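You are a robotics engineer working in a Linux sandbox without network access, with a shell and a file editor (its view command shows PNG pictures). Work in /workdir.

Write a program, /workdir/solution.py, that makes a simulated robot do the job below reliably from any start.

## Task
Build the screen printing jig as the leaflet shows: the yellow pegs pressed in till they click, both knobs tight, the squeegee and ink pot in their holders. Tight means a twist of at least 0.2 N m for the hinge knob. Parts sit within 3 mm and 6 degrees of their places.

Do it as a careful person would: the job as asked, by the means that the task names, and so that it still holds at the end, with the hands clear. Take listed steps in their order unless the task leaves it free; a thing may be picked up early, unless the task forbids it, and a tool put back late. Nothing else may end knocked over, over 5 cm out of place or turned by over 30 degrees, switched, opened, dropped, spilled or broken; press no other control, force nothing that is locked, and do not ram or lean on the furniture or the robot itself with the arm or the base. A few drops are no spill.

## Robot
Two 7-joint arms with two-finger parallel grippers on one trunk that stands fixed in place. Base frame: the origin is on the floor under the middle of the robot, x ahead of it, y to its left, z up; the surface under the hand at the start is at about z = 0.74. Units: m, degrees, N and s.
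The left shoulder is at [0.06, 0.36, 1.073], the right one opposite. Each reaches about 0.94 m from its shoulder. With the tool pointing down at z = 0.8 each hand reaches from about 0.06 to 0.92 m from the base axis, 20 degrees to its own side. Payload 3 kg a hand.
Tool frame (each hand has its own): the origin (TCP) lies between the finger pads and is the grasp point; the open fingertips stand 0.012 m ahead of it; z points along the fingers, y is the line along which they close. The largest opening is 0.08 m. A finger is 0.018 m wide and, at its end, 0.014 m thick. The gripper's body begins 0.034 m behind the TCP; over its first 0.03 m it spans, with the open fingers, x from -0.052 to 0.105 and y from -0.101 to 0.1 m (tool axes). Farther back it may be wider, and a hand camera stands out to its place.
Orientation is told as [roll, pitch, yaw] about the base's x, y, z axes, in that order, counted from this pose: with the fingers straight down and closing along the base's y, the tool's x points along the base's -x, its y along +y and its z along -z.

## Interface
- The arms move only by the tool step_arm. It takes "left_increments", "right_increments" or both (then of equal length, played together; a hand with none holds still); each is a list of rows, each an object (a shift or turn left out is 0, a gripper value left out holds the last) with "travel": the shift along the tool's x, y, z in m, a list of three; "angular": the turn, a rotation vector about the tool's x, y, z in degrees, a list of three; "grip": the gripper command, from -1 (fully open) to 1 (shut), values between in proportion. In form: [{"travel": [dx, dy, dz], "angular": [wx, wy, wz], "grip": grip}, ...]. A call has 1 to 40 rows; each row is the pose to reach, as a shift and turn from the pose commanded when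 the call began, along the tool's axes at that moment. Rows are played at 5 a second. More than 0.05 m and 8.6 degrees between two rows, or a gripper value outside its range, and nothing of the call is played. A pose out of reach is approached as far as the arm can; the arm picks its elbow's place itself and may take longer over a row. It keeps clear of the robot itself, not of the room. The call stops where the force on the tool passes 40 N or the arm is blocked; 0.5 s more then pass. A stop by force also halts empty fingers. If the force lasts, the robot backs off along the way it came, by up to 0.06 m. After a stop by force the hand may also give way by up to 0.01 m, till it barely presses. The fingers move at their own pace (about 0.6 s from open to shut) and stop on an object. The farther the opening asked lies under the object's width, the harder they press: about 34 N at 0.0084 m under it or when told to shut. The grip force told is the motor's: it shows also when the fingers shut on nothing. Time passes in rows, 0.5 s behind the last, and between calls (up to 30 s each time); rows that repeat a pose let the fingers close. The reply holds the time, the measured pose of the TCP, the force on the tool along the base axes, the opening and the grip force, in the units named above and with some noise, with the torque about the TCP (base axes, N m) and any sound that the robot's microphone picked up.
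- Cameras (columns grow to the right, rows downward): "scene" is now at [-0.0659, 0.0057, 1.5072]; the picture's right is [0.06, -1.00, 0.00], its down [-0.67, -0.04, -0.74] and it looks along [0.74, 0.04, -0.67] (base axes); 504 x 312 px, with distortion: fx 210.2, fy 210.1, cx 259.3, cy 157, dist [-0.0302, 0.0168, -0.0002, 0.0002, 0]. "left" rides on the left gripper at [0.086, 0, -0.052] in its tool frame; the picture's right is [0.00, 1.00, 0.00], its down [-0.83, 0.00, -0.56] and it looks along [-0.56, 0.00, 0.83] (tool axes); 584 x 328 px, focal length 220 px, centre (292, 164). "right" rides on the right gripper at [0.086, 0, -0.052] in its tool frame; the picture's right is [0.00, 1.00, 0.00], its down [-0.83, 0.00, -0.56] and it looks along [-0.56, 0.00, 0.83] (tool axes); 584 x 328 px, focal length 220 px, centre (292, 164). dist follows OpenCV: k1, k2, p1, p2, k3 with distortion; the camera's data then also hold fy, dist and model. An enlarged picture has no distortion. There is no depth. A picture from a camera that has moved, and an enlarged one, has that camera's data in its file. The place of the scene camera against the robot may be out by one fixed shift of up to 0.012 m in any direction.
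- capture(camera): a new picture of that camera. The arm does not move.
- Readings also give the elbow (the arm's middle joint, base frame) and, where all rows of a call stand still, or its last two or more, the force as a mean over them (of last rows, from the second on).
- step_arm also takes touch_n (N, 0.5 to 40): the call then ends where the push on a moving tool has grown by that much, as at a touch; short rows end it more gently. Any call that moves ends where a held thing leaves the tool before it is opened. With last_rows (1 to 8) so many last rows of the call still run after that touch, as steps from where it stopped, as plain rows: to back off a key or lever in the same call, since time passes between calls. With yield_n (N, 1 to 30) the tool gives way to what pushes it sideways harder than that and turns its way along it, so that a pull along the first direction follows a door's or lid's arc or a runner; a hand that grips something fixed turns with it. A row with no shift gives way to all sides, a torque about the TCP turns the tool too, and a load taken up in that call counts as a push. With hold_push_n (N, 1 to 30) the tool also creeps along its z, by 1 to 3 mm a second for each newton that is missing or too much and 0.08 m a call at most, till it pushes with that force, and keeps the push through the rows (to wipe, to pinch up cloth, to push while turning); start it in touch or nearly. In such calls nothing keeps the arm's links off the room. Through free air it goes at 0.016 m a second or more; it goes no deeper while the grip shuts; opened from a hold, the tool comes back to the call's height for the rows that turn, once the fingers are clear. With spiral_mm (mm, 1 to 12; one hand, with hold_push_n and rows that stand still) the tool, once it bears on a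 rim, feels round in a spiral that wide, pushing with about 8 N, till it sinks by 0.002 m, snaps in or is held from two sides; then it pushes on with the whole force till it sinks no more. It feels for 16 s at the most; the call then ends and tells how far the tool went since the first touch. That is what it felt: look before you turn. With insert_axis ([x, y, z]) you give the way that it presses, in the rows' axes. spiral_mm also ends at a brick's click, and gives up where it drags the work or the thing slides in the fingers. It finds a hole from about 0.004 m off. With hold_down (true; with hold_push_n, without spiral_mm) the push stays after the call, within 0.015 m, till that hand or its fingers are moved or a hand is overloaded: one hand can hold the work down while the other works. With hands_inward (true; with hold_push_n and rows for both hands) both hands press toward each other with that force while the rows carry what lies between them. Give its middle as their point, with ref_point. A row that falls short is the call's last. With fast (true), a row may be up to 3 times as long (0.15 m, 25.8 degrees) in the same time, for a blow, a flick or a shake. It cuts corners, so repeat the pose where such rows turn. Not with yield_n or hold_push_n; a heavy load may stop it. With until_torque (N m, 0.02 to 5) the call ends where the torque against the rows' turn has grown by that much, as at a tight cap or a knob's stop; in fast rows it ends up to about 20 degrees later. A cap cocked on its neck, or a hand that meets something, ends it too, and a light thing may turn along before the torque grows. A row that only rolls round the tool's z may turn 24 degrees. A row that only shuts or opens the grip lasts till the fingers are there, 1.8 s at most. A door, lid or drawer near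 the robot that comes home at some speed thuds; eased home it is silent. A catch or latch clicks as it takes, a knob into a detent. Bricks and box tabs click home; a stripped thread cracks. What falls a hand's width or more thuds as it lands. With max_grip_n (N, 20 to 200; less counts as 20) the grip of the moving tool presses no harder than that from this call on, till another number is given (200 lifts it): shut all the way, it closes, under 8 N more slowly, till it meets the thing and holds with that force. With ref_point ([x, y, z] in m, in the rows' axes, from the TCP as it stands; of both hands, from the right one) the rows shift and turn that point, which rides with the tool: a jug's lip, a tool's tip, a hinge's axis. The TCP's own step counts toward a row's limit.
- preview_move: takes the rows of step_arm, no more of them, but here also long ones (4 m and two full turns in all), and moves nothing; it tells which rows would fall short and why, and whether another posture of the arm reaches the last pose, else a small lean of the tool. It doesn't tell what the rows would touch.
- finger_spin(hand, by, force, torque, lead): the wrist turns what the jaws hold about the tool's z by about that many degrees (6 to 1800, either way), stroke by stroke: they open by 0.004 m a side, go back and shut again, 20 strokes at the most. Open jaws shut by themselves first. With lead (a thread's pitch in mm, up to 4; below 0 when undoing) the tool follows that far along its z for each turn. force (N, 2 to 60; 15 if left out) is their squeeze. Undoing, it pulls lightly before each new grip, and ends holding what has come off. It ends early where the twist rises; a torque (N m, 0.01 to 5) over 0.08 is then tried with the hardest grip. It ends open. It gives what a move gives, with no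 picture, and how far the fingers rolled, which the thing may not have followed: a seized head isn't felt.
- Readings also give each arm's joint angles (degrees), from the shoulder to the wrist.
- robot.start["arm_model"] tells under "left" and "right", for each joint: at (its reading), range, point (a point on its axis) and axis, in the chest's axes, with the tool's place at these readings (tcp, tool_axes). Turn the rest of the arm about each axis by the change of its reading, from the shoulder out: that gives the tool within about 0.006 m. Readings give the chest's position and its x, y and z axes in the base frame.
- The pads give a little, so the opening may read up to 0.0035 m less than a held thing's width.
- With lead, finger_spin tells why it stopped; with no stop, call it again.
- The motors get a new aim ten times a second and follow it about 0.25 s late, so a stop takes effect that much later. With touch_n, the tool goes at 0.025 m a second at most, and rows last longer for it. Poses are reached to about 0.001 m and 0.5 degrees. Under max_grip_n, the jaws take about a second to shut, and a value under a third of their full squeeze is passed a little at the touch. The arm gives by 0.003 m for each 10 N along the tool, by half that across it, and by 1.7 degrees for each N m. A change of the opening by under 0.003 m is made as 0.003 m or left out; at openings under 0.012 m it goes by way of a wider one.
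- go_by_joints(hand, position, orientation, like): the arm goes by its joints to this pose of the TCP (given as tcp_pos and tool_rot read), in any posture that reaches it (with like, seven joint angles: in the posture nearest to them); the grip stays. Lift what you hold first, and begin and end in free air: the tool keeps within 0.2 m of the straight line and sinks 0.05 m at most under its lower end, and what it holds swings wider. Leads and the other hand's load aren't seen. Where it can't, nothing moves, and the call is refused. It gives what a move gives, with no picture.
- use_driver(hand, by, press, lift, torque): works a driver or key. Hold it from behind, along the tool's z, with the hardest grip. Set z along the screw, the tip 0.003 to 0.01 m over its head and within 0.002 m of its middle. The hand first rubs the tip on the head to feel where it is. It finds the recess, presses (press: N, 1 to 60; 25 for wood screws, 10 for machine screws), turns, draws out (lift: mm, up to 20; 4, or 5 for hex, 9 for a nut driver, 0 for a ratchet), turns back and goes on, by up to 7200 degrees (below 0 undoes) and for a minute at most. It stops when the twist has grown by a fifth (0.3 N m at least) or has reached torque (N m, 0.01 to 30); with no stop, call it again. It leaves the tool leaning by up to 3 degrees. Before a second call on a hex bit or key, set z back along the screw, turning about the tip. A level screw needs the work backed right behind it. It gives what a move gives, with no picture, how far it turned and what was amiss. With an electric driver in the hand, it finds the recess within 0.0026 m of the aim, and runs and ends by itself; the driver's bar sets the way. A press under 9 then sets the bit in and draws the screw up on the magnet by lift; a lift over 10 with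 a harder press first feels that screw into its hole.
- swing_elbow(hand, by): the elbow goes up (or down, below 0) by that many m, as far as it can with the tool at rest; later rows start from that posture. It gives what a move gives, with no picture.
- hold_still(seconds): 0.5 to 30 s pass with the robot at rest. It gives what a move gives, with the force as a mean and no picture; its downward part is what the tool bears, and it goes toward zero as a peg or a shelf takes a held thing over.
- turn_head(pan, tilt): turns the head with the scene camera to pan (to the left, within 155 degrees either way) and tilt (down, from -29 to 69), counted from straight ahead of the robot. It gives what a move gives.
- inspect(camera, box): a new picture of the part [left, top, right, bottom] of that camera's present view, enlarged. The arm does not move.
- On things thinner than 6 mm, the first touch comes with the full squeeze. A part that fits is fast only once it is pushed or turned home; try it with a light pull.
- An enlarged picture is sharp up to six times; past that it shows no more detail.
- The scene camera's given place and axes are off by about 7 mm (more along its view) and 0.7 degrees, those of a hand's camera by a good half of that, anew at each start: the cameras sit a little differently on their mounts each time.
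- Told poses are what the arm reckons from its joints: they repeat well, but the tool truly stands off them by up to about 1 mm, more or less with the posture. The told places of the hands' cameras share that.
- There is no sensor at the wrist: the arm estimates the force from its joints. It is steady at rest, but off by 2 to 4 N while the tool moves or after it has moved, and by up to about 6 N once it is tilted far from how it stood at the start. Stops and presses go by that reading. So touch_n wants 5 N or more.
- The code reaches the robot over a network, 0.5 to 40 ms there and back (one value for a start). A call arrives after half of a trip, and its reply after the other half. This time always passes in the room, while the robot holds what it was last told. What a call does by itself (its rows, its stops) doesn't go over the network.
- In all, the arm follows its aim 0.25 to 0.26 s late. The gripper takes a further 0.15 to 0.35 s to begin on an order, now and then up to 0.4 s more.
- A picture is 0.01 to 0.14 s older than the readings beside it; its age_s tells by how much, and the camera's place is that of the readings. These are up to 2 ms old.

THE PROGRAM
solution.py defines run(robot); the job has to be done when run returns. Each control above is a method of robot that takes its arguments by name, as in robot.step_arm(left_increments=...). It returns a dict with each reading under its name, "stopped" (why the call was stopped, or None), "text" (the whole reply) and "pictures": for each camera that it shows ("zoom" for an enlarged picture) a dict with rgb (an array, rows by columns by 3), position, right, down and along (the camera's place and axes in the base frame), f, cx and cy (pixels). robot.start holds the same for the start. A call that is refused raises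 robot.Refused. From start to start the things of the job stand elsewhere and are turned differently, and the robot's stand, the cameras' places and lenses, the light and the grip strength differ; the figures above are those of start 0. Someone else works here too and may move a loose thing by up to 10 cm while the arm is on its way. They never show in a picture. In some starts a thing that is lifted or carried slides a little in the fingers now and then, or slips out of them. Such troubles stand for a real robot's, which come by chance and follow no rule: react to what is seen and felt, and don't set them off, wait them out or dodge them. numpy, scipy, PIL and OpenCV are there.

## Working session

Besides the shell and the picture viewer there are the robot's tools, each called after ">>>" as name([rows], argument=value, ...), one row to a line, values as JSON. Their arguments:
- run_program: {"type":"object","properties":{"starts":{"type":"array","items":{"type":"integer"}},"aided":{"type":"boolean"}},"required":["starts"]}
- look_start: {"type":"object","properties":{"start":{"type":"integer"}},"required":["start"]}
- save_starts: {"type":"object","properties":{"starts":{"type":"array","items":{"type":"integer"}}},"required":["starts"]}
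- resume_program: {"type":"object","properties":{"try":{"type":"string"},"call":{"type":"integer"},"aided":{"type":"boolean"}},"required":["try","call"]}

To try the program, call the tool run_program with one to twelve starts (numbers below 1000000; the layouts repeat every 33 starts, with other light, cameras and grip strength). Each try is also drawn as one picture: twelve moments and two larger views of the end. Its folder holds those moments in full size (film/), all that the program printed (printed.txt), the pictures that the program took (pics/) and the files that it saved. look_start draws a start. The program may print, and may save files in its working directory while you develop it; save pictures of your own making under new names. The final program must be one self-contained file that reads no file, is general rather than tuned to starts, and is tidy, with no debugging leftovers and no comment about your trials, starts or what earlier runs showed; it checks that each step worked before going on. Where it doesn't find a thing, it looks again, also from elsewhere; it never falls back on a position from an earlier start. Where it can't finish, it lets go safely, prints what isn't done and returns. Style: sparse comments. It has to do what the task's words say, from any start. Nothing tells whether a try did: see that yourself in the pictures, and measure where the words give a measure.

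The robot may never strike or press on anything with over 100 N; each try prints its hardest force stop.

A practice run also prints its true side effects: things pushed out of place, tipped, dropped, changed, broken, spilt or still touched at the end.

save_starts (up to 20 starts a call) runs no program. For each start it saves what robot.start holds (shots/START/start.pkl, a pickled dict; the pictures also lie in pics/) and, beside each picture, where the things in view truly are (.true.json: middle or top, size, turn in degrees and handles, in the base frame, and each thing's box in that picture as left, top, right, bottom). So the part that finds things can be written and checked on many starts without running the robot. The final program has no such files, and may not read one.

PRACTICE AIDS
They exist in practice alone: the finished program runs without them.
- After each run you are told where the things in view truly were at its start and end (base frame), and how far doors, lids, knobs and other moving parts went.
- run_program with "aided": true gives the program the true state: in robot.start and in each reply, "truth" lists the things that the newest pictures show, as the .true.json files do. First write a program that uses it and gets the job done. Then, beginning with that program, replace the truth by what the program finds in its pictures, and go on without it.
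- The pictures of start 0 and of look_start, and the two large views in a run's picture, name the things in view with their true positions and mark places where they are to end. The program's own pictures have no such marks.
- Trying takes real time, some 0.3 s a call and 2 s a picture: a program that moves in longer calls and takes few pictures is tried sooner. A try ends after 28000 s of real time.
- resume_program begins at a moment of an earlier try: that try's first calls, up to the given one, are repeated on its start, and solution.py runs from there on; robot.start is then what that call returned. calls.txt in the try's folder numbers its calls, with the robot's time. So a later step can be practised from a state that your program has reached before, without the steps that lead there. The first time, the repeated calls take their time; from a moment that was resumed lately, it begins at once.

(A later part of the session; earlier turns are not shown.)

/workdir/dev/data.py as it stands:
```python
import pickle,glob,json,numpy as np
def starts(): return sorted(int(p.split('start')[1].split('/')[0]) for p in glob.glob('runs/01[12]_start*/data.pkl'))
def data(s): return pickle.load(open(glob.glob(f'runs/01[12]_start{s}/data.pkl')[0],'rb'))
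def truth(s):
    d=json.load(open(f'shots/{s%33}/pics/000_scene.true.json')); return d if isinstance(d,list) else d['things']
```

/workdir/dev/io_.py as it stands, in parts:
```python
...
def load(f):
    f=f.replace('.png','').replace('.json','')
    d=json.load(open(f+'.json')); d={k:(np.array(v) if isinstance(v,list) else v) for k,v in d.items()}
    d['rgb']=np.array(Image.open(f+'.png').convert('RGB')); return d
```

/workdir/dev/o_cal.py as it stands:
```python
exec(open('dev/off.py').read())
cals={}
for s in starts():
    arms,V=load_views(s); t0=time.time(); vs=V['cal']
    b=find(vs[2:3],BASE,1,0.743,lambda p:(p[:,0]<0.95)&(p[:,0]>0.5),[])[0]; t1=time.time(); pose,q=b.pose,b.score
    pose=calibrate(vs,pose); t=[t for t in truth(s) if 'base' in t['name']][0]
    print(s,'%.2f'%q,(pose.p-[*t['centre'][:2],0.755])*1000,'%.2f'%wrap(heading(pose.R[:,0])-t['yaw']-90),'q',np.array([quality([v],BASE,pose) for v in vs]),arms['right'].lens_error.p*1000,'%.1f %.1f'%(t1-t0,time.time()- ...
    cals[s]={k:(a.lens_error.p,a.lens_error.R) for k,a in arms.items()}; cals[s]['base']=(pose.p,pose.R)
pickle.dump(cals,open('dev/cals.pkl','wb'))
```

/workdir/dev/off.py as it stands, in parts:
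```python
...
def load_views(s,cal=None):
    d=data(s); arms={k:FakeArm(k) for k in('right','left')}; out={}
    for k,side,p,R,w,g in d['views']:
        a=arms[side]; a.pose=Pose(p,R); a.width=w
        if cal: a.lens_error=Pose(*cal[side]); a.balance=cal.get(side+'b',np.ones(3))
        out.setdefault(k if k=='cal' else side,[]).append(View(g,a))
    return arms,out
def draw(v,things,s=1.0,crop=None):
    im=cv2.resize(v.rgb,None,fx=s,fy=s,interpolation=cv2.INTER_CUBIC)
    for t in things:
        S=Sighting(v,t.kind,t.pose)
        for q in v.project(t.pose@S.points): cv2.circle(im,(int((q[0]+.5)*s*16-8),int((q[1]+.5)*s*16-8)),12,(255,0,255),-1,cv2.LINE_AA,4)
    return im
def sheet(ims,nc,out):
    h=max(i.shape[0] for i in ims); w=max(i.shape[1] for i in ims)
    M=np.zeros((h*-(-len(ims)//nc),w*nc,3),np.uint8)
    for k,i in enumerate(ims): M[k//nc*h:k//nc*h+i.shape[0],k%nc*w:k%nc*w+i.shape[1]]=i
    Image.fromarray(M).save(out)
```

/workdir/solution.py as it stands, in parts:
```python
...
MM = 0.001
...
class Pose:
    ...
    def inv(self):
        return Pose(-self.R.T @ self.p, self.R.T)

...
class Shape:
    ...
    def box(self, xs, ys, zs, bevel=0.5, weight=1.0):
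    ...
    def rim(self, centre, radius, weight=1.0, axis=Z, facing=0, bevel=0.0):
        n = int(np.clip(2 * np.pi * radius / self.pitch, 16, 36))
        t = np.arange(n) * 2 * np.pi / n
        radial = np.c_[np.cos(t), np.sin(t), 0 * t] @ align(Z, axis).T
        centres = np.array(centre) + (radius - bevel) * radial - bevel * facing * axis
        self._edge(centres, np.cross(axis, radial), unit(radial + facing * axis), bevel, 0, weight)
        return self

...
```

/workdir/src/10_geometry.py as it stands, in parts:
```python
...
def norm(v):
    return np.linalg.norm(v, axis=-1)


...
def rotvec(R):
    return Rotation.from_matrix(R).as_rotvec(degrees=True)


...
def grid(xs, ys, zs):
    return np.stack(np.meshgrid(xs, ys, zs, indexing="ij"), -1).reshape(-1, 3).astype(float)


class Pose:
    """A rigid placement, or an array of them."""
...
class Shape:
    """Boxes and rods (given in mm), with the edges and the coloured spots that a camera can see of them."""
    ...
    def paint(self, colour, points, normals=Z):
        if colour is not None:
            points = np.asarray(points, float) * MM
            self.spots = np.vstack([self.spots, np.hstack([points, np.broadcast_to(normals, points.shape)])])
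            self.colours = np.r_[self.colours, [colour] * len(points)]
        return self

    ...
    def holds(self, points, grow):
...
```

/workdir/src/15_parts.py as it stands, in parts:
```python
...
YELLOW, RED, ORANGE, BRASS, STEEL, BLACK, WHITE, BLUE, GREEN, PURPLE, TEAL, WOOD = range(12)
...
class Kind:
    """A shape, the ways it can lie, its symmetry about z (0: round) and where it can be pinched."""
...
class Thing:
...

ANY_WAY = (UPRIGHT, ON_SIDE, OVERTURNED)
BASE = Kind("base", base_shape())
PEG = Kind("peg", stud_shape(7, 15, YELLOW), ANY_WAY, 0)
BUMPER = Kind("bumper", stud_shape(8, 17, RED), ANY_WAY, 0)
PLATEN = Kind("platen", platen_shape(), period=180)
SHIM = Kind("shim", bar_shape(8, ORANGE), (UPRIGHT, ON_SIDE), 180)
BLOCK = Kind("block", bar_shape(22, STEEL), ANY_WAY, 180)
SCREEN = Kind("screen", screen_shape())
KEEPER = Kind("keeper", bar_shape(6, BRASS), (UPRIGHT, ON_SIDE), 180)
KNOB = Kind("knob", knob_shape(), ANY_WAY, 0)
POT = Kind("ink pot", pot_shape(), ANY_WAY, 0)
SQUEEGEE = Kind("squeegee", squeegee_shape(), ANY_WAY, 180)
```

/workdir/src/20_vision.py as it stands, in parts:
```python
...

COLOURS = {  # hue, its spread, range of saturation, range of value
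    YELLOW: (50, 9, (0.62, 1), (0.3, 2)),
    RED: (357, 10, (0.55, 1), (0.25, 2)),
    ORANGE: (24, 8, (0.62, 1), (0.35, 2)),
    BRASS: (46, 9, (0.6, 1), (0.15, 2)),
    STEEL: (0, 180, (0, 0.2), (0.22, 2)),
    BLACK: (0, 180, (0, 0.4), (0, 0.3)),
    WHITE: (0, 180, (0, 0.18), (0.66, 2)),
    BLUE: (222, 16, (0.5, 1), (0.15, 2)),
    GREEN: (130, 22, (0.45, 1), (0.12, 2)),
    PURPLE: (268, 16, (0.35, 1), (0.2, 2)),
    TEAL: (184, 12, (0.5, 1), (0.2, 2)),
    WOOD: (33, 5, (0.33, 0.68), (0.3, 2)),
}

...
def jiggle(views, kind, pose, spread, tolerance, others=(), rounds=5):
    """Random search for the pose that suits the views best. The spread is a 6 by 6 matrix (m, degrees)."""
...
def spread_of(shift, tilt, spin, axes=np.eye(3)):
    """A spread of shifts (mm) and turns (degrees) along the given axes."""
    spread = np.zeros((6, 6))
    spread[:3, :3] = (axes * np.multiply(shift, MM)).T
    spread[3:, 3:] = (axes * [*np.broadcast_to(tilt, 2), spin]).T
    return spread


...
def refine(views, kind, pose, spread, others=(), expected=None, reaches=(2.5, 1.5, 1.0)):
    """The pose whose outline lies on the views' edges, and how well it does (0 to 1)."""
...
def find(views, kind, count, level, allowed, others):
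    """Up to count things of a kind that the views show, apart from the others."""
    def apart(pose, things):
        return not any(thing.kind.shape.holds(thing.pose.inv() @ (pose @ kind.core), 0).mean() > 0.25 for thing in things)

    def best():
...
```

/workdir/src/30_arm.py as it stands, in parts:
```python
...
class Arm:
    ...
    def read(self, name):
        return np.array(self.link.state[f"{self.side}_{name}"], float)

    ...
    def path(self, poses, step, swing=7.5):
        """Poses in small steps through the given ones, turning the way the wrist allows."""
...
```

```bash
cd /workdir; python3 - <<'EOF'
import re
p='src/20_vision.py'; s=open(p).read()
a=s.index('COLOURS = {'); b=s.index('}',a)
s=s[:a]+'''COLOURS = {  # hue, its spread, range of saturation, range of value
    YELLOW: (50, 6, (0.6, 1), (0.35, 2)),
    RED: (0, 8, (0.6, 1), (0.25, 2)),
    ORANGE: (23, 6, (0.58, 1), (0.4, 2)),
    BRASS: (40, 4, (0.62, 1), (0.18, 2)),
    STEEL: (0, 180, (0, 0.14), (0.3, 2)),
    BLACK: (0, 180, (0, 0.3), (0, 0.3)),
    WHITE: (0, 180, (0, 0.14), (0.72, 2)),
    BLUE: (222, 16, (0.45, 1), (0.15, 2)),
    GREEN: (130, 22, (0.4, 1), (0.12, 2)),
    PURPLE: (268, 16, (0.35, 1), (0.2, 2)),
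    TEAL: (184, 12, (0.5, 1), (0.2, 2)),
    WOOD: (33, 6, (0.28, 0.58), (0.3, 2)),
'''+s[b:]
open(p,'w').write(s)
p='src/15_parts.py'; s=open(p).read()
s=s.replace('''ANY_WAY =''','''def tray_shape(rests, rack):
    shape = Shape(5).box((-163.5, 163.5), (-144, 144), (-8.3, 0)).paint(WOOD, grid((-150, -60, 60, 150), (-130, 0, 130), 0))
    for x, y, _ in grid((-140, -91), rests, 0):
        shape.box((x - 2.5, x + 2.5), (y - 11, y + 11), (0, 8))
    if rack:
        shape.box((-33, -7), (-58, 128), (0, 12)).box((59, 81), (18.25, 101.75), (0, 22))
        for y in (-40, 10, 60, 110):
            shape.rim((-20, y, 12), 4)
    return shape


ANY_WAY =''')
s+='''LEFT_TRAY = Kind("left tray", tray_shape((8, 114), False))
RIGHT_TRAY = Kind("right tray", tray_shape((-56, 50), True))
'''
open(p,'w').write(s)
EOF
cat > dev/o_tray.py <<'EOF'
exec(open('dev/off.py').read())
cals=pickle.load(open('dev/cals.pkl','rb'))
ims=[]
for s in starts():
    arms,V=load_views(s,cals[s]); base=Pose(*cals[s]['base']); line=f'{s:2d}'
    for side,K in(('left',LEFT_TRAY),('right',RIGHT_TRAY)):
        t0=time.time()
        g=Pose(base.p+[0.01,0.295*arms[side].sign,-0.0067])
        pose=jiggle(V[side],K,g,spread_of((15,15,0.5),0.1,4),10*MM)
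        pose=jiggle(V[side],K,pose,spread_of((5,5,0.5),0.1,1),3*MM)
        pose,q=refine(V[side],K,pose,spread_of(5,0.5,3))
        line+=f' | {(pose.p-base.p)*1000} {rotvec(pose.R)} q{q:.2f} {time.time()-t0:.1f}s'
        cals[s][side+'t']=(pose.p,pose.R)
        if s==int(sys.argv[1]): ims+=[draw(V[side][k],[Thing(K,pose)],0.8) for k in(0,1)]
    print(line)
pickle.dump(cals,open('dev/cals.pkl','wb'))
sheet(ims,2,'pics/a.png')
EOF
python3 dev/o_tray.py 4
```

```text
 0 | [ 16.12 297.68  -5.19] [-0.02  0.23  1.03] q0.39 0.4s | [  12.04 -304.89   -4.86] [ 0.16  0.01 -3.62] q0.57 0.4s
 1 | [ 29.76 286.69  -4.68] [-0.04  0.82  1.02] q0.48 0.4s | [   9.82 -295.37   -4.34] [-0.03  0.19 -0.06] q0.55 0.4s
 2 | [ 11.62 294.66  -3.91] [ 0.03  0.97 -0.08] q0.45 0.4s | [   9.56 -294.54   -4.99] [ 0.01  0.01 -0.06] q0.53 0.4s
 3 | [ 14.96 287.24  -4.82] [-0.06  0.46 -0.82] q0.50 0.4s | [   9.56 -295.62   -5.07] [-0.05 -0.   -0.14] q0.58 0.4s
 4 | [ 25.94 288.59  -4.92] [-0.02  0.38  1.39] q0.54 0.4s | [   9.42 -294.71   -4.95] [-0.06  0.12 -0.02] q0.56 0.4s
 5 | [  6.49 298.05  -4.61] [ 0.07  0.06 -1.17] q0.49 0.4s | [   0.81 -293.17   -4.57] [ 0.09  0.18 -1.96] q0.50 0.4s
 6 | [ 20.16 304.32  -4.59] [-0.05 -0.17 -0.07] q0.46 0.3s | [  21.39 -285.04   -5.05] [-0.11 -0.   -0.08] q0.52 0.4s
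 7 | [ 12.17 296.54  -5.37] [ 0.07 -0.02 -0.17] q0.39 0.4s | [   4.68 -295.99   -5.28] [ 0.07 -0.05  1.79] q0.54 0.4s
 8 | [ 15.9  301.27  -4.78] [-0.04  0.08 -1.26] q0.53 0.4s | [   9.55 -294.96   -5.62] [0.15 0.02 0.04] q0.52 0.4s
 9 | [ 11.28 294.72  -4.84] [-0.1   0.69 -0.28] q0.44 0.4s | [   9.63 -295.02   -5.12] [-0.06 -0.07 -0.18] q0.58 0.4s
10 | [ 24.82 289.3   -5.26] [-0.08 -0.08  3.77] q0.45 0.4s | [   9.23 -294.96   -5.19] [ 0.01  0.12 -0.02] q0.53 0.4s
11 | [  9.57 295.52  -4.88] [-0.07 -0.04 -0.06] q0.49 0.4s | [  10.18 -295.62   -4.81] [ 0.03 -0.1  -0.02] q0.53 0.4s
12 | [ 10.64 293.8   -5.21] [ 0.14  0.19 -0.08] q0.47 0.4s | [  10.39 -294.63   -5.41] [ 0.19 -0.01  0.03] q0.49 0.4s
13 | [ 10.76 293.97  -4.05] [-0.16  0.69 -0.5 ] q0.47 0.4s | [  12.42 -289.57   -5.07] [ 0.14  0.14 -2.87] q0.65 0.4s
```

View /workdir/pics/a.png

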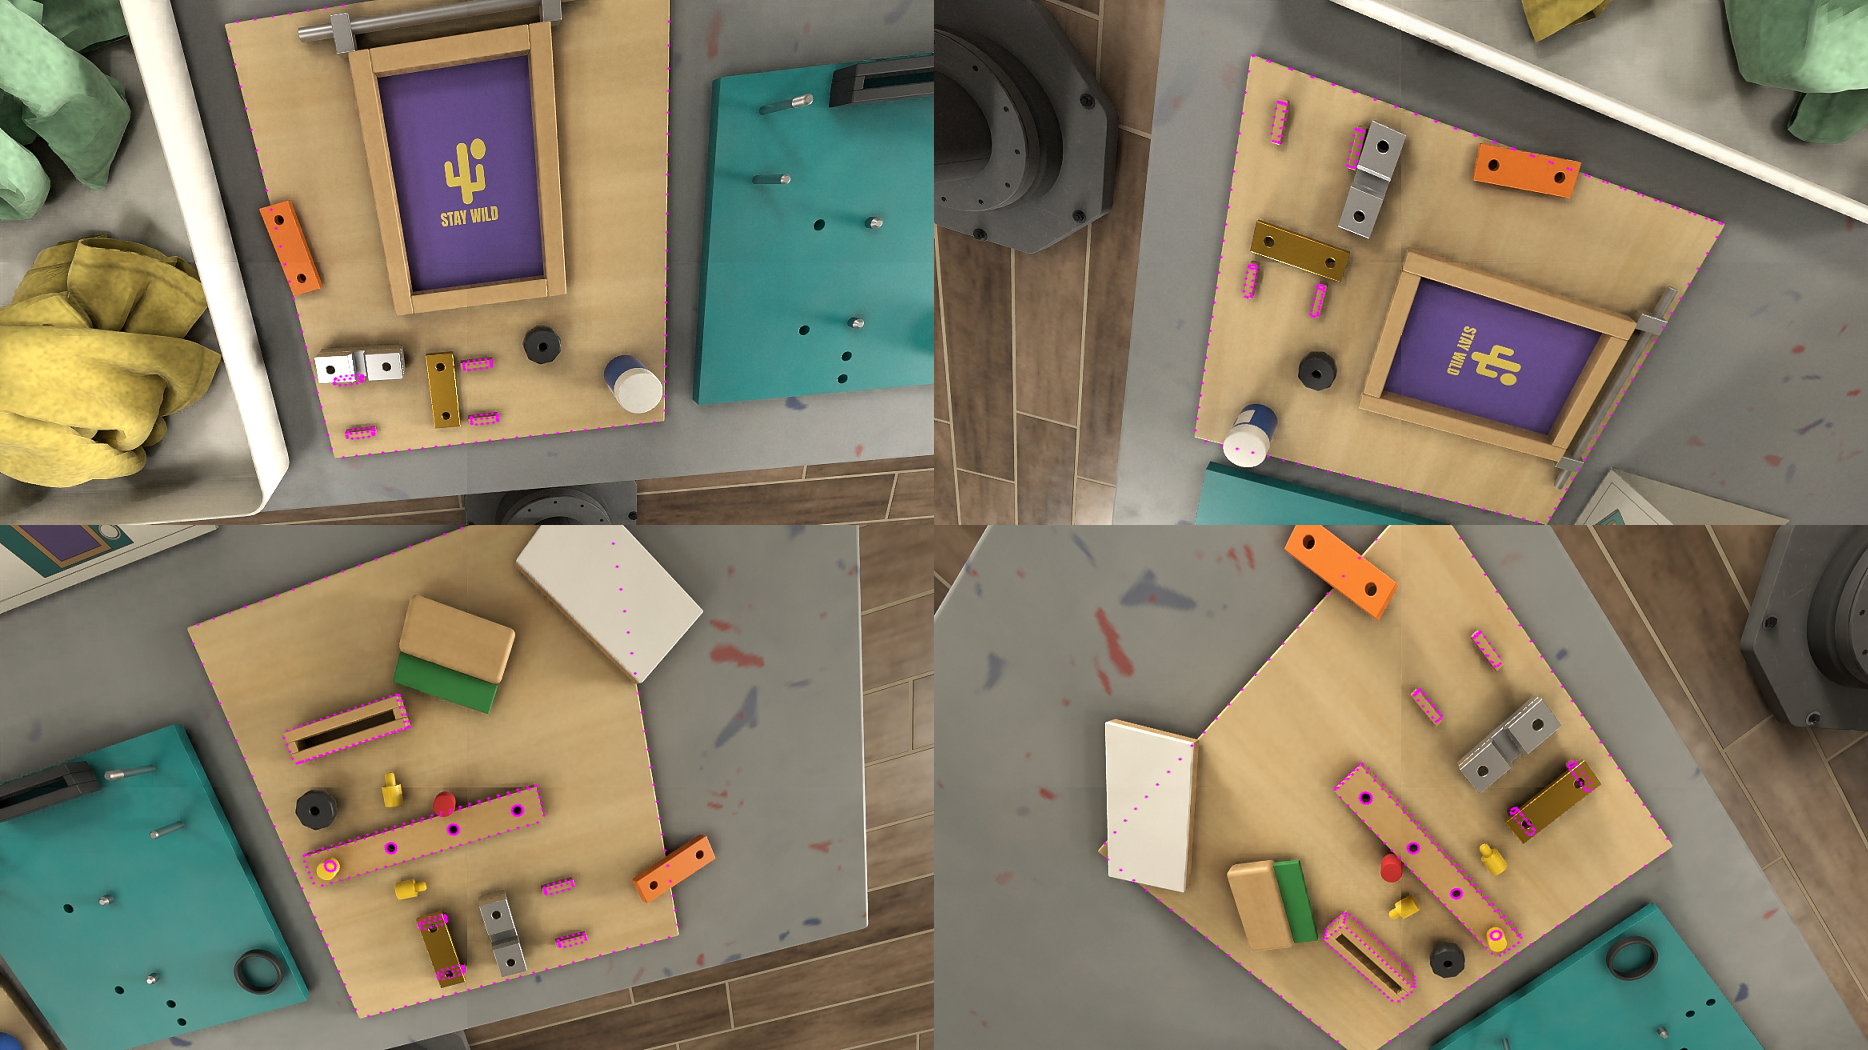

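```bash
cd /workdir; sed -i 's/box((-163.5, 163.5), (-144, 144), (-8.3, 0))/box((-165, 165), (-145, 145), (-8.3, 0))/' src/15_parts.py; python3 dev/o_tray.py 4 | head -6
cat > dev/o_find.py <<'EOF'
exec(open('dev/off.py').read())
cals=pickle.load(open('dev/cals.pkl','rb'))
NAMES={'screen bumper':BUMPER,'register peg':PEG,'hinge shim':SHIM,'keeper plate':KEEPER,'hinge block':BLOCK,'tag platen':PLATEN,'hinge knob':KNOB,'sealed ink pot':POT,'tag screen':SCREEN,'tag squeegee':SQUEEGEE}
STOCK={'left':[(SCREEN,1),(POT,1),(SHIM,1),(KEEPER,1),(KNOB,1),(BLOCK,1)],'right':[(PLATEN,1),(SQUEEGEE,1),(SHIM,1),(KEEPER,1),(PEG,3),(BUMPER,1),(KNOB,1),(BLOCK,1)]}
res={}
for s in [int(a) for a in sys.argv[1:]] or starts():
    arms,V=load_views(s,cals[s]); base=Pose(*cals[s]['base']); T=truth(s); ims=[]; res[s]=[]
    for side in('left','right'):
        tray=Thing(LEFT_TRAY if side=='left' else RIGHT_TRAY,Pose(*cals[s][side+'t']))
        things=[Thing(BASE,base),tray]
        allowed=lambda p:(np.abs(p[:,0]-tray.pose.p[0])<0.22)&(np.abs(p[:,1]-tray.pose.p[1]+(0.02 if side=='right' else 0.0))<0.2)
        line=f'{s:2d}{side[0]}'
        for K,n in STOCK[side]:
            t0=time.time(); f=find(V[side],K,n,0.7483,allowed,things); dt=time.time()-t0; things+=f
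            line+=f' {K.name[:4]}({dt:.1f})'+'MISSING '*(n-len(f))
            for t in f:
                c=[x for x in T if NAMES.get(x['name']) is K]
                e=min([(t.middle-x['centre'])*1000 for x in c],key=norm) if c else np.zeros(3)
                line+=' %.2f[%s]'%(t.score,'%.1f,%.1f'%(norm(e[:2]),e[2]) if norm(e)<100 else '?')
                res[s].append((K.name,t.pose.p,t.pose.R,t.score))
        print(line,flush=True)
        ims+=[draw(V[side][k],things[2:],0.8) for k in(0,1)]
    sheet(ims,2,f'pics/find{s}.png')
if len(sys.argv)==1: pickle.dump(res,open('dev/found.pkl','wb'))
EOF
python3 dev/o_find.py 0 1 2 3 4
```

```text
 0 | [ 16.08 297.51  -7.92] [0.09 0.03 1.03] q0.44 0.4s | [  12.1  -304.91   -7.49] [ 0.11  0.03 -3.67] q0.64 0.4s
 1 | [ 29.02 286.44  -7.76] [-0.05  0.2   1.04] q0.53 0.4s | [   9.94 -295.41   -7.14] [-0.01  0.17 -0.07] q0.59 0.4s
 2 | [ 10.97 294.57  -7.62] [ 0.    0.11 -0.08] q0.54 0.4s | [   9.75 -294.49   -7.73] [ 0.04  0.02 -0.06] q0.57 0.4s
 3 | [ 14.4  286.91  -7.89] [-0.03 -0.03 -0.76] q0.59 0.4s | [   9.69 -295.62   -7.69] [-0.08  0.01 -0.14] q0.62 0.4s
 4 | [ 25.73 288.38  -7.89] [-0.07  0.02  1.44] q0.61 0.4s | [   9.72 -294.7    -7.52] [-0.06  0.16 -0.02] q0.61 0.4s
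 5 | [  7.16 297.99  -7.25] [ 0.03  0.15 -1.18] q0.52 0.4s | [   1.12 -293.08   -7.16] [ 0.07  0.15 -2.  ] q0.56 0.4s
 0l scre(0.6) 0.75[0.4,-0.8] ink (0.4) 0.78[0.1,-0.5] shim(0.2) 0.86[1.0,-0.2] keep(0.2) 0.81[0.1,-0.3] knob(0.6) 0.80[0.3,-0.5] bloc(1.6) 0.76[0.3,-1.0]
 0r plat(0.5) 0.79[1.0,0.1] sque(6.7) 0.69[0.4,-1.5] shim(0.2) 0.84[0.6,-0.3] keep(0.2) 0.77[0.4,-0.2] peg(0.4) 0.84[0.4,0.7] 0.76[0.4,0.9] 0.75[0.5,1.0] bump(0.2) 0.90[0.8,-0.2] knob(0.7) 0.78[?] bloc(6.7) 0.66[0.7,0.7]
 1l scre(3.4) 0.75[1.2,-1.1] ink (2.3) 0.71[0.7,0.1] shim(0.2) 0.97[1.4,-0.3] keep(0.2) 0.90[1.5,-1.0] knob(2.1) 0.80[1.7,0.1] bloc(6.5) 0.69[0.6,-0.2]
 1r plat(0.4) 0.80[0.8,0.2] sque(2.1) 0.88[0.4,-1.0] shim(0.2) 0.91[0.4,0.5] keep(0.2) 0.85[0.5,0.7] peg(0.4) 0.94[0.5,0.7] 0.80[0.2,1.1] 0.79[0.4,0.7] bump(0.2) 0.93[0.6,0.1] knob(1.2) 0.83[?] bloc(7.3) 0.74[0.2,0.3]
 2l scre(3.4) 0.73[1.2,-0.6] ink (0.7) 0.81[1.6,1.0] shim(0.2) 0.86[1.2,-0.0] keep(0.2) 0.82[1.3,-0.8] knob(1.4) 0.80[1.3,0.2] bloc(6.5) 0.74[?]
 2r plat(0.5) 0.83[0.5,0.1] sque(2.5) 0.76[0.3,-0.5] shim(0.2) 0.91[0.2,-0.1] keep(0.2) 0.81[0.3,-0.3] peg(0.4) 0.97[0.3,0.1] 0.95[0.4,0.3] 0.78[0.2,0.3] bump(0.2) 0.93[0.3,-0.2] knob(0.5) 0.83[?] bloc(7.4) 0.67[0.6,-0.6]
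 3l scre(0.7) 0.77[0.8,-0.9] ink (2.4) 0.72[0.8,0.2] shim(0.2) 0.96[1.5,-0.4] keep(0.2) 0.87[1.4,-0.8] knob(0.6) 0.86[1.0,-0.3] bloc(1.8) 0.75[1.4,-0.3]
 3r plat(0.4) 0.79[1.3,0.4] sque(2.1) 0.76[1.5,-0.5] shim(0.2) 0.94[1.0,0.2] keep(0.2) 0.93[1.4,-0.2] peg(0.6) 0.84[0.2,0.9] 0.82[1.6,1.0] 0.81[1.0,0.6] bump(0.1) 0.95[1.2,0.4] knob(0.6) 0.84[?] bloc(7.7) 0.74[1.1,0.7]
 4l scre(0.7) 0.79[1.4,0.2] ink (2.5) 0.73[1.1,1.5] shim(0.2) 0.94[1.5,1.0] keep(0.2) 0.81[1.2,1.3] knob(1.6) 0.81[0.7,1.5] bloc(1.8) 0.77[1.5,1.1]
 4r plat(0.4) 0.81[0.9,1.3] sque(2.2) 0.79[0.4,1.0] shim(0.2) 0.82[0.4,2.7] keep(0.2) 0.80[0.6,1.7] peg(1.8)MISSING  0.85[1.0,2.5] 0.78[0.4,2.5] bump(0.2) 0.91[0.7,2.0] knob(0.5) 0.81[?] bloc(1.7) 0.77[0.3,2.5]
```

```bash
cd /workdir; sed -i 's/box((-165, 165), (-145, 145), (-8.3, 0))/box((-164.7, 164.7), (-144.7, 144.7), (-8.3, 0))/' src/15_parts.py; python3 dev/o_tray.py 4 >/dev/null; (python3 dev/o_find.py 5 6 7 8 9 > /tmp/a.txt &  python3 dev/o_find.py 10 11 12 13 > /tmp/b.txt; wait); cat /tmp/a.txt /tmp/b.txt; python3 -c "
import sys; sys.path.insert(0,'dev')
from data import *
for t in truth(4):
  if 'peg' in t['name']: print(t)
"
```

```text
 5l scre(3.4) 0.75[0.6,-1.0] ink (0.4) 0.76[0.9,1.2] shim(0.2) 0.75[0.7,0.4] keep(0.6) 0.75[0.3,-0.3] knob(3.2) 0.63[0.4,0.2] bloc(4.0) 0.77[?]
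 5r plat(0.5) 0.78[1.8,0.0] sque(1.9) 0.83[1.0,-0.5] shim(0.2) 0.85[0.6,0.8] keep(0.3) 0.76[1.5,0.0] peg(2.6) 0.93[0.7,1.1] 0.74[1.2,1.3] 0.73[0.6,1.4] bump(0.2) 0.78[1.5,0.4] knob(1.1) 0.75[?] bloc(6.1) 0.70[1.4,1.3]
 6l scre(0.8) 0.77[1.1,0.8] ink (2.5) 0.74[0.8,2.8] shim(0.2) 0.82[1.1,2.2] keep(1.3) 0.72[0.8,2.3] knob(3.9) 0.74[0.6,2.0] bloc(5.7) 0.62[1.7,2.7]
 6r plat(0.4) 0.82[0.4,2.2] sque(2.1) 0.80[0.5,1.2] shim(0.2) 0.89[0.5,2.3] keep(0.2) 0.86[0.5,0.7] peg(2.2)MISSING  0.82[0.5,2.0] 0.76[0.9,1.6] bump(0.2) 0.90[0.3,1.3] knob(0.4) 0.79[?] bloc(1.6) 0.78[0.6,1.6]
 7l scre(1.2) 0.78[2.2,0.2] ink (2.5) 0.74[1.0,1.6] shim(0.1) 0.86[1.7,0.8] keep(0.4) 0.77[1.4,0.7] knob(0.6) 0.77[1.2,1.0] bloc(6.8) 0.70[1.7,1.0]
 7r plat(0.5) 0.83[0.2,0.7] sque(8.1) 0.71[0.5,1.1] shim(0.2) 0.89[0.6,1.2] keep(0.2) 0.77[0.7,0.0] peg(3.1) 0.85[0.6,1.6] 0.76[0.4,1.5] 0.74[0.2,1.3] bump(0.2) 0.91[0.5,1.0] knob(0.7) 0.77[?] bloc(7.0) 0.74[0.8,1.3]
 8l scre(0.8) 0.78[0.7,-0.4] ink (0.5) 0.76[0.7,0.8] shim(0.2) 0.82[0.9,0.6] keep(0.2) 0.85[0.5,0.4] knob(1.9) 0.81[0.3,0.7] bloc(7.5) 0.74[0.7,0.4]
 8r plat(0.4) 0.84[0.4,-0.7] sque(2.6) 0.80[0.5,-0.1] shim(0.2) 0.90[0.7,-0.1] keep(0.2) 0.90[0.5,0.0] peg(3.1) 0.84[0.5,-0.3] 0.81[0.7,0.2] 0.73[0.5,0.0] bump(0.2) 0.94[0.6,-0.5] knob(0.7) 0.77[?] bloc(8.0) 0.52[0.6,-0.3]
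 9l scre(0.8) 0.78[2.3,0.2] ink (0.4) 0.79[1.7,1.3] shim(0.2) 0.81[1.5,0.6] keep(0.2) 0.84[2.5,0.6] knob(1.6) 0.81[1.9,1.1] bloc(7.1) 0.71[2.0,0.8]
 9r plat(0.5) 0.80[1.7,2.1] sque(2.6) 0.76[1.7,0.8] shim(0.2) 0.81[1.6,2.0] keep(0.2) 0.87[1.7,1.3] peg(2.9) 0.74[0.6,2.3] 0.73[1.4,1.7] 0.70[2.0,1.8] bump(0.2) 0.89[1.3,1.0] knob(3.7) 0.72[?] bloc(7.5) 0.71[0.6,2.4]
10l scre(0.8) 0.76[1.0,-1.9] ink (2.7) 0.71[1.2,-0.1] shim(0.2) 0.86[0.7,-1.2] keep(0.9) 0.80[0.5,-0.9] knob(1.2) 0.81[0.4,-0.8] bloc(6.2) 0.74[0.8,-1.2]
10r plat(0.4) 0.76[1.4,-0.6] sque(1.9) 0.77[0.7,-2.2] shim(0.2) 0.89[1.1,-0.7] keep(0.2) 0.82[1.6,-1.7] peg(2.8) 0.79[1.1,-0.2] 0.72[1.1,-0.9] 0.69[7.8,-7.2] bump(0.2) 0.93[1.4,-1.2] knob(2.9) 0.75[?] bloc(6.4) 0.74[1.1,-0.5]
11l scre(3.4) 0.75[1.7,-0.3] ink (2.6) 0.74[1.4,0.3] shim(0.2) 0.92[1.6,0.1] keep(0.2) 0.85[1.2,-0.4] knob(0.9) 0.78[1.5,0.4] bloc(7.3) 0.74[1.5,-0.0]
11r plat(0.5) 0.79[1.1,0.8] sque(2.5) 0.76[0.9,0.2] shim(0.2) 0.89[1.4,0.6] keep(0.2) 0.84[1.3,0.3] peg(3.0)MISSING  0.78[1.5,0.8] 0.76[1.6,0.7] bump(0.2) 0.93[1.1,0.4] knob(1.0) 0.80[?] bloc(8.3) 0.73[1.4,1.0]
12l scre(0.8) 0.77[1.2,-0.6] ink (2.7) 0.74[1.5,0.4] shim(0.2) 0.85[1.7,0.2] keep(0.2) 0.88[1.5,-0.1] knob(1.5) 0.84[1.5,0.5] bloc(1.8) 0.76[1.8,0.4]
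12r plat(0.5) 0.76[1.3,0.2] sque(7.5)MISSING  shim(0.2) 0.86[1.5,-0.3] keep(0.2) 0.91[1.1,-0.3] peg(2.3) 0.81[1.2,0.3] 0.76[1.5,0.4] 0.75[1.2,0.2] bump(0.3)MISSING  knob(1.2) 0.80[?] bloc(8.1) 0.71[1.5,0.2]
13l scre(1.0) 0.81[3.0,-0.9] ink (2.6) 0.73[2.4,0.3] shim(0.2) 0.85[1.7,-0.6] keep(0.2) 0.94[2.8,-0.2] knob(1.4) 0.84[2.2,0.1] bloc(1.6) 0.77[1.7,-0.4]
13r plat(0.5) 0.77[0.8,-0.8] sque(7.4) 0.61[0.9,1.8] shim(0.4) 0.92[1.3,-0.1] keep(0.2) 0.96[1.4,0.2] peg(2.9) 0.86[1.1,0.3] 0.82[0.9,0.3] 0.75[0.4,0.5] bump(0.2) 0.95[0.2,-0.3] knob(0.5) 0.82[?] bloc(1.7) 0.75[0.6,0.5]
{'name': 'register peg', 'centre': [0.772, -0.335, 0.763], 'size': [0.014, 0.014, 0.024], 'yaw': -90.0, 'tilt': 0, 'foot_top_z': [0.751, 0.775]}
{'name': 'register peg', 'centre': [0.735, -0.388, 0.755], 'size': [0.014, 0.014, 0.024], 'yaw': 54.0, 'tilt': 90, 'foot_top_z': [0.748, 0.762]}
{'name': 'register peg', 'centre': [0.813, -0.4, 0.755], 'size': [0.014, 0.014, 0.024], 'yaw': 178.0, 'tilt': 90, 'foot_top_z': [0.748, 0.762]}
```

```bash
cd /workdir; python3 - <<'EOF'
p='src/20_vision.py'; s=open(p).read()
s=s.replace('''        return not any(thing.kind.shape.holds(thing.pose.inv() @ (pose @ kind.core), 0).mean() > 0.25 for thing in things)''','''        return not any(thing.kind.shape.holds(thing.pose.inv() @ (pose @ kind.core), 0).mean() > 0.25
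                       for thing in things if thing.kind in PARTS)''')
open(p,'w').write(s)
p='src/15_parts.py'; s=open(p).read()
s+='''PARTS = (SCREEN, PLATEN, POT, SHIM, KEEPER, PEG, BUMPER, KNOB, SQUEEGEE, BLOCK)
'''
open(p,'w').write(s)
EOF
(python3 dev/o_find.py 4 6 10 > /tmp/a.txt &  python3 dev/o_find.py 11 12 > /tmp/b.txt; wait); grep -h 'r plat' /tmp/a.txt /tmp/b.txt
```

```text
 4r plat(0.5) 0.81[0.9,1.3] sque(2.1) 0.80[0.4,1.0] shim(0.2) 0.82[0.4,2.7] keep(0.2) 0.80[0.6,1.7] peg(0.5) 0.93[1.0,2.4] 0.85[1.0,2.5] 0.76[0.4,2.5] bump(0.2) 0.91[0.7,2.0] knob(0.6) 0.81[?] bloc(1.7) 0.77[0.3,2.5]
 6r plat(0.5) 0.82[0.4,2.2] sque(2.5) 0.80[0.5,1.2] shim(0.3) 0.89[0.5,2.3] keep(0.2) 0.86[0.5,0.7] peg(0.4) 0.82[0.5,2.0] 0.76[0.9,1.6] 0.76[0.2,1.7] bump(0.2) 0.90[0.3,1.3] knob(0.4) 0.79[?] bloc(2.0) 0.78[0.6,1.6]
10r plat(0.5) 0.76[1.4,-0.6] sque(2.4) 0.77[0.7,-2.2] shim(0.3) 0.89[1.1,-0.7] keep(0.3) 0.82[1.6,-1.7] peg(3.2) 0.79[1.1,-0.2] 0.72[1.1,-0.9] 0.69[7.8,-7.2] bump(0.2) 0.93[1.4,-1.2] knob(3.4) 0.75[?] bloc(7.4) 0.74[1.1,-0.5]
11r plat(0.5) 0.79[1.1,0.8] sque(2.6) 0.76[0.9,0.2] shim(0.2) 0.89[1.4,0.6] keep(0.2) 0.84[1.3,0.3] peg(2.5) 0.96[1.1,0.9] 0.78[1.5,0.8] 0.75[1.6,0.7] bump(0.2) 0.93[1.1,0.4] knob(1.2) 0.80[?] bloc(8.4) 0.73[1.4,1.0]
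12r plat(0.6) 0.76[1.3,0.2] sque(3.3) 0.77[1.3,-1.7] shim(0.4) 0.86[1.5,-0.3] keep(0.2) 0.91[1.1,-0.3] peg(2.4) 0.81[1.2,0.3] 0.76[1.5,0.4] 0.75[1.2,0.2] bump(0.2) 0.94[1.3,-0.8] knob(1.5) 0.80[?] bloc(8.4) 0.71[1.5,0.2]
```

View /workdir/pics/find10.png

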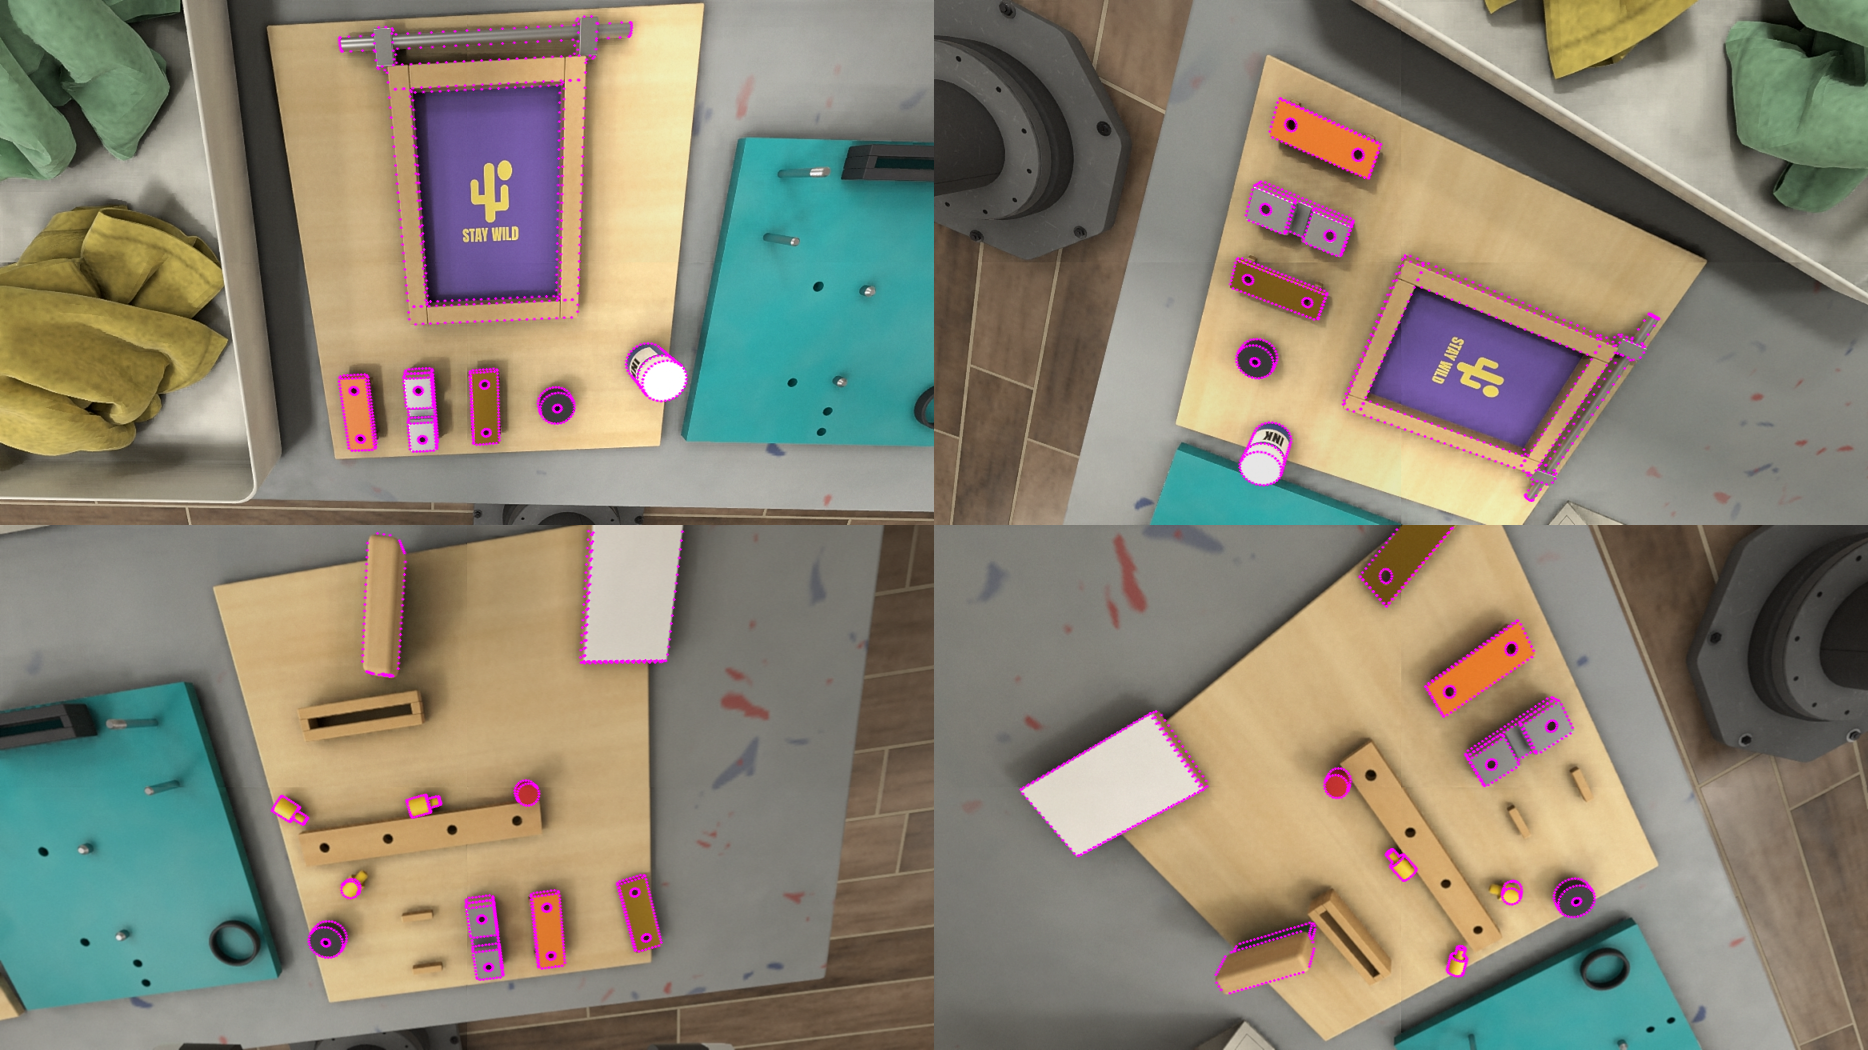

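```bash
cd /workdir; python3 - <<'EOF'
import sys; sys.path.insert(0,'dev')
from data import *
for s in range(20):
    T=truth(s); b=[t for t in T if 'base' in t['name']][0]
    line=f"{s:2d} base {b['centre'][0]:.3f},{b['centre'][1]:.3f} y{b['yaw']:.0f} z{b['foot_top_z'][0]}|"
    for t in T:
        n=t['name'].split()[-1][:4]
        if n in('plat','scre','sque') and 'keeper' not in t['name']: line+=f" {n}({t['centre'][0]:.2f},{t['centre'][1]:.2f},y{t['yaw']:.0f},t{t['tilt']},z{t['foot_top_z'][0]*1000-740:.0f})"
        elif n!='base' and (t['tilt']>2 or t['foot_top_z'][0]<0.745): line+=f" {'keep' if n=='plat' else n}:t{t['tilt']}"+('T' if t['foot_top_z'][0]<0.745 else '')
    print(line)
EOF
python3 dev/o_cal.py | cut -c1-40 | head -0; python3 - <<'EOF'
import pickle,numpy as np
c=pickle.load(open('/workdir/dev/cals.pkl','rb'))
print([round((c[s]['base'][0][2]-0.755)*1000,1) for s in c])
EOF
```

```text
 0 base 0.732,0.050 y-90 z0.74| plat(0.84,-0.39,y-44,t0,z8) shim:t11 scre(0.87,0.39,y-173,t0,z8) sque(0.86,-0.26,y60,t90,z8) peg:t90 peg:t90
 1 base 0.732,-0.050 y-90 z0.74| plat(0.86,-0.40,y10,t0,z8) keep:t8 scre(0.82,0.24,y-89,t0,z8) sque(0.81,-0.20,y-151,t76,z3) peg:t90 peg:t90
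 2 base 0.732,0.000 y-90 z0.74| plat(0.80,-0.43,y100,t0,z8) shim:t12 scre(0.80,0.29,y-90,t0,z8) sque(0.80,-0.17,y-170,t0,z8) peg:t90
 3 base 0.732,-0.100 y-90 z0.74| plat(0.82,-0.53,y-122,t0,z8) shim:t25T scre(0.81,0.18,y-91,t0,z8) sque(0.87,-0.39,y-65,t90,z8) peg:t90 peg:t90 peg:t90
 4 base 0.782,-0.150 y-90 z0.74| plat(0.90,-0.58,y124,t0,z8) shim:t13T scre(0.86,0.14,y-88,t0,z8) sque(0.89,-0.47,y56,t90,z8) peg:t90 peg:t90
 5 base 0.732,-0.050 y-90 z0.74| bump:t90 plat(0.82,-0.49,y-119,t9,z0) scre(0.80,0.25,y-91,t0,z8) sque(0.76,-0.34,y76,t73,z2) peg:t90 peg:t90
 6 base 0.771,-0.010 y-2 z0.74| plat(0.84,-0.43,y-154,t0,z8) scre(0.85,0.29,y-90,t0,z8) sque(0.89,-0.32,y-19,t0,z8) peg:t90 peg:t90
 7 base 0.782,-0.150 y-90 z0.74| plat(0.85,-0.59,y93,t16,z0) scre(0.85,0.13,y-90,t0,z8) sque(0.92,-0.44,y111,t0,z8) peg:t90 peg:t90 peg:t90
 8 base 0.782,-0.100 y-90 z0.74| plat(0.87,-0.44,y62,t0,z8) bloc:t13T scre(0.86,0.20,y-91,t0,z8) sque(0.87,-0.27,y-179,t0,z8) peg:t90 peg:t90
 9 base 0.732,-0.100 y-90 z0.74| plat(0.82,-0.46,y93,t0,z8) scre(0.80,0.20,y-90,t0,z8) sque(0.87,-0.32,y-160,t0,z8) peg:t90 peg:t90 peg:t90
10 base 0.732,-0.050 y-90 z0.74| plat(0.88,-0.48,y-98,t0,z8) scre(0.82,0.24,y-86,t0,z8) sque(0.87,-0.32,y-15,t0,z8) peg:t90 peg:t90 peg:t90
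11 base 0.732,-0.050 y-90 z0.74| plat(0.80,-0.37,y-90,t0,z8) keep:t9 scre(0.80,0.24,y93,t0,z8) sque(0.88,-0.53,y32,t92,z0) peg:t90 peg:t90
12 base 0.732,0.050 y-90 z0.74| plat(0.88,-0.32,y44,t0,z8) shim:t16T scre(0.82,0.38,y-17,t0,z8) sque(0.81,-0.18,y-90,t0,z10) peg:t90 peg:t90 peg:t90
13 base 0.732,-0.050 y-90 z0.74| plat(0.84,-0.40,y161,t0,z8) scre(0.80,0.24,y-90,t0,z8) sque(0.87,-0.28,y87,t90,z8) peg:t90 peg:t90 peg:t90
14 base 0.732,-0.100 y-90 z0.74| plat(0.84,-0.51,y-124,t0,z8) shim:t13 scre(0.84,0.24,y-3,t0,z8) sque(0.87,-0.33,y92,t0,z8) peg:t90 peg:t90
15 base 0.732,0.050 y-90 z0.74| plat(0.84,-0.28,y-114,t0,z8) shim:t12 scre(0.83,0.34,y-88,t0,z8) sque(0.87,-0.16,y174,t0,z8) peg:t90 peg:t90 peg:t90
16 base 0.782,-0.100 y-90 z0.74| plat(0.87,-0.43,y-111,t0,z8) scre(0.89,0.23,y-88,t0,z8) sque(0.86,-0.34,y-90,t0,z10) peg:t90 peg:t90 peg:t90
17 base 0.732,-0.150 y-90 z0.74| plat(0.88,-0.48,y-130,t0,z8) scre(0.81,0.11,y-73,t0,z8) sque(0.78,-0.45,y-114,t0,z8) peg:t90 peg:t90 peg:t90
18 base 0.782,-0.050 y-90 z0.74| plat(0.88,-0.42,y146,t0,z8) shim:t8 shim:t13T scre(0.86,0.24,y-90,t0,z8) sque(0.92,-0.28,y-159,t0,z8) peg:t90 peg:t90 peg:t90
19 base 0.732,-0.050 y-90 z0.74| bump:t8 plat(0.88,-0.47,y39,t0,z8) keep:t25 scre(0.86,0.28,y-85,t0,z8) sque(0.86,-0.31,y-63,t0,z8) peg:t90 peg:t90 peg:t90
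[np.float64(-0.2), np.float64(-0.6), np.float64(-0.0), np.float64(-0.1), np.float64(1.0), np.float64(0.0), np.float64(1.4), np.float64(1.1), np.float64(0.2), np.float64(1.5), np.float64(-0.6), np.float64(0.0), np.float64(-0.1), np.float64(-0.3)]
```

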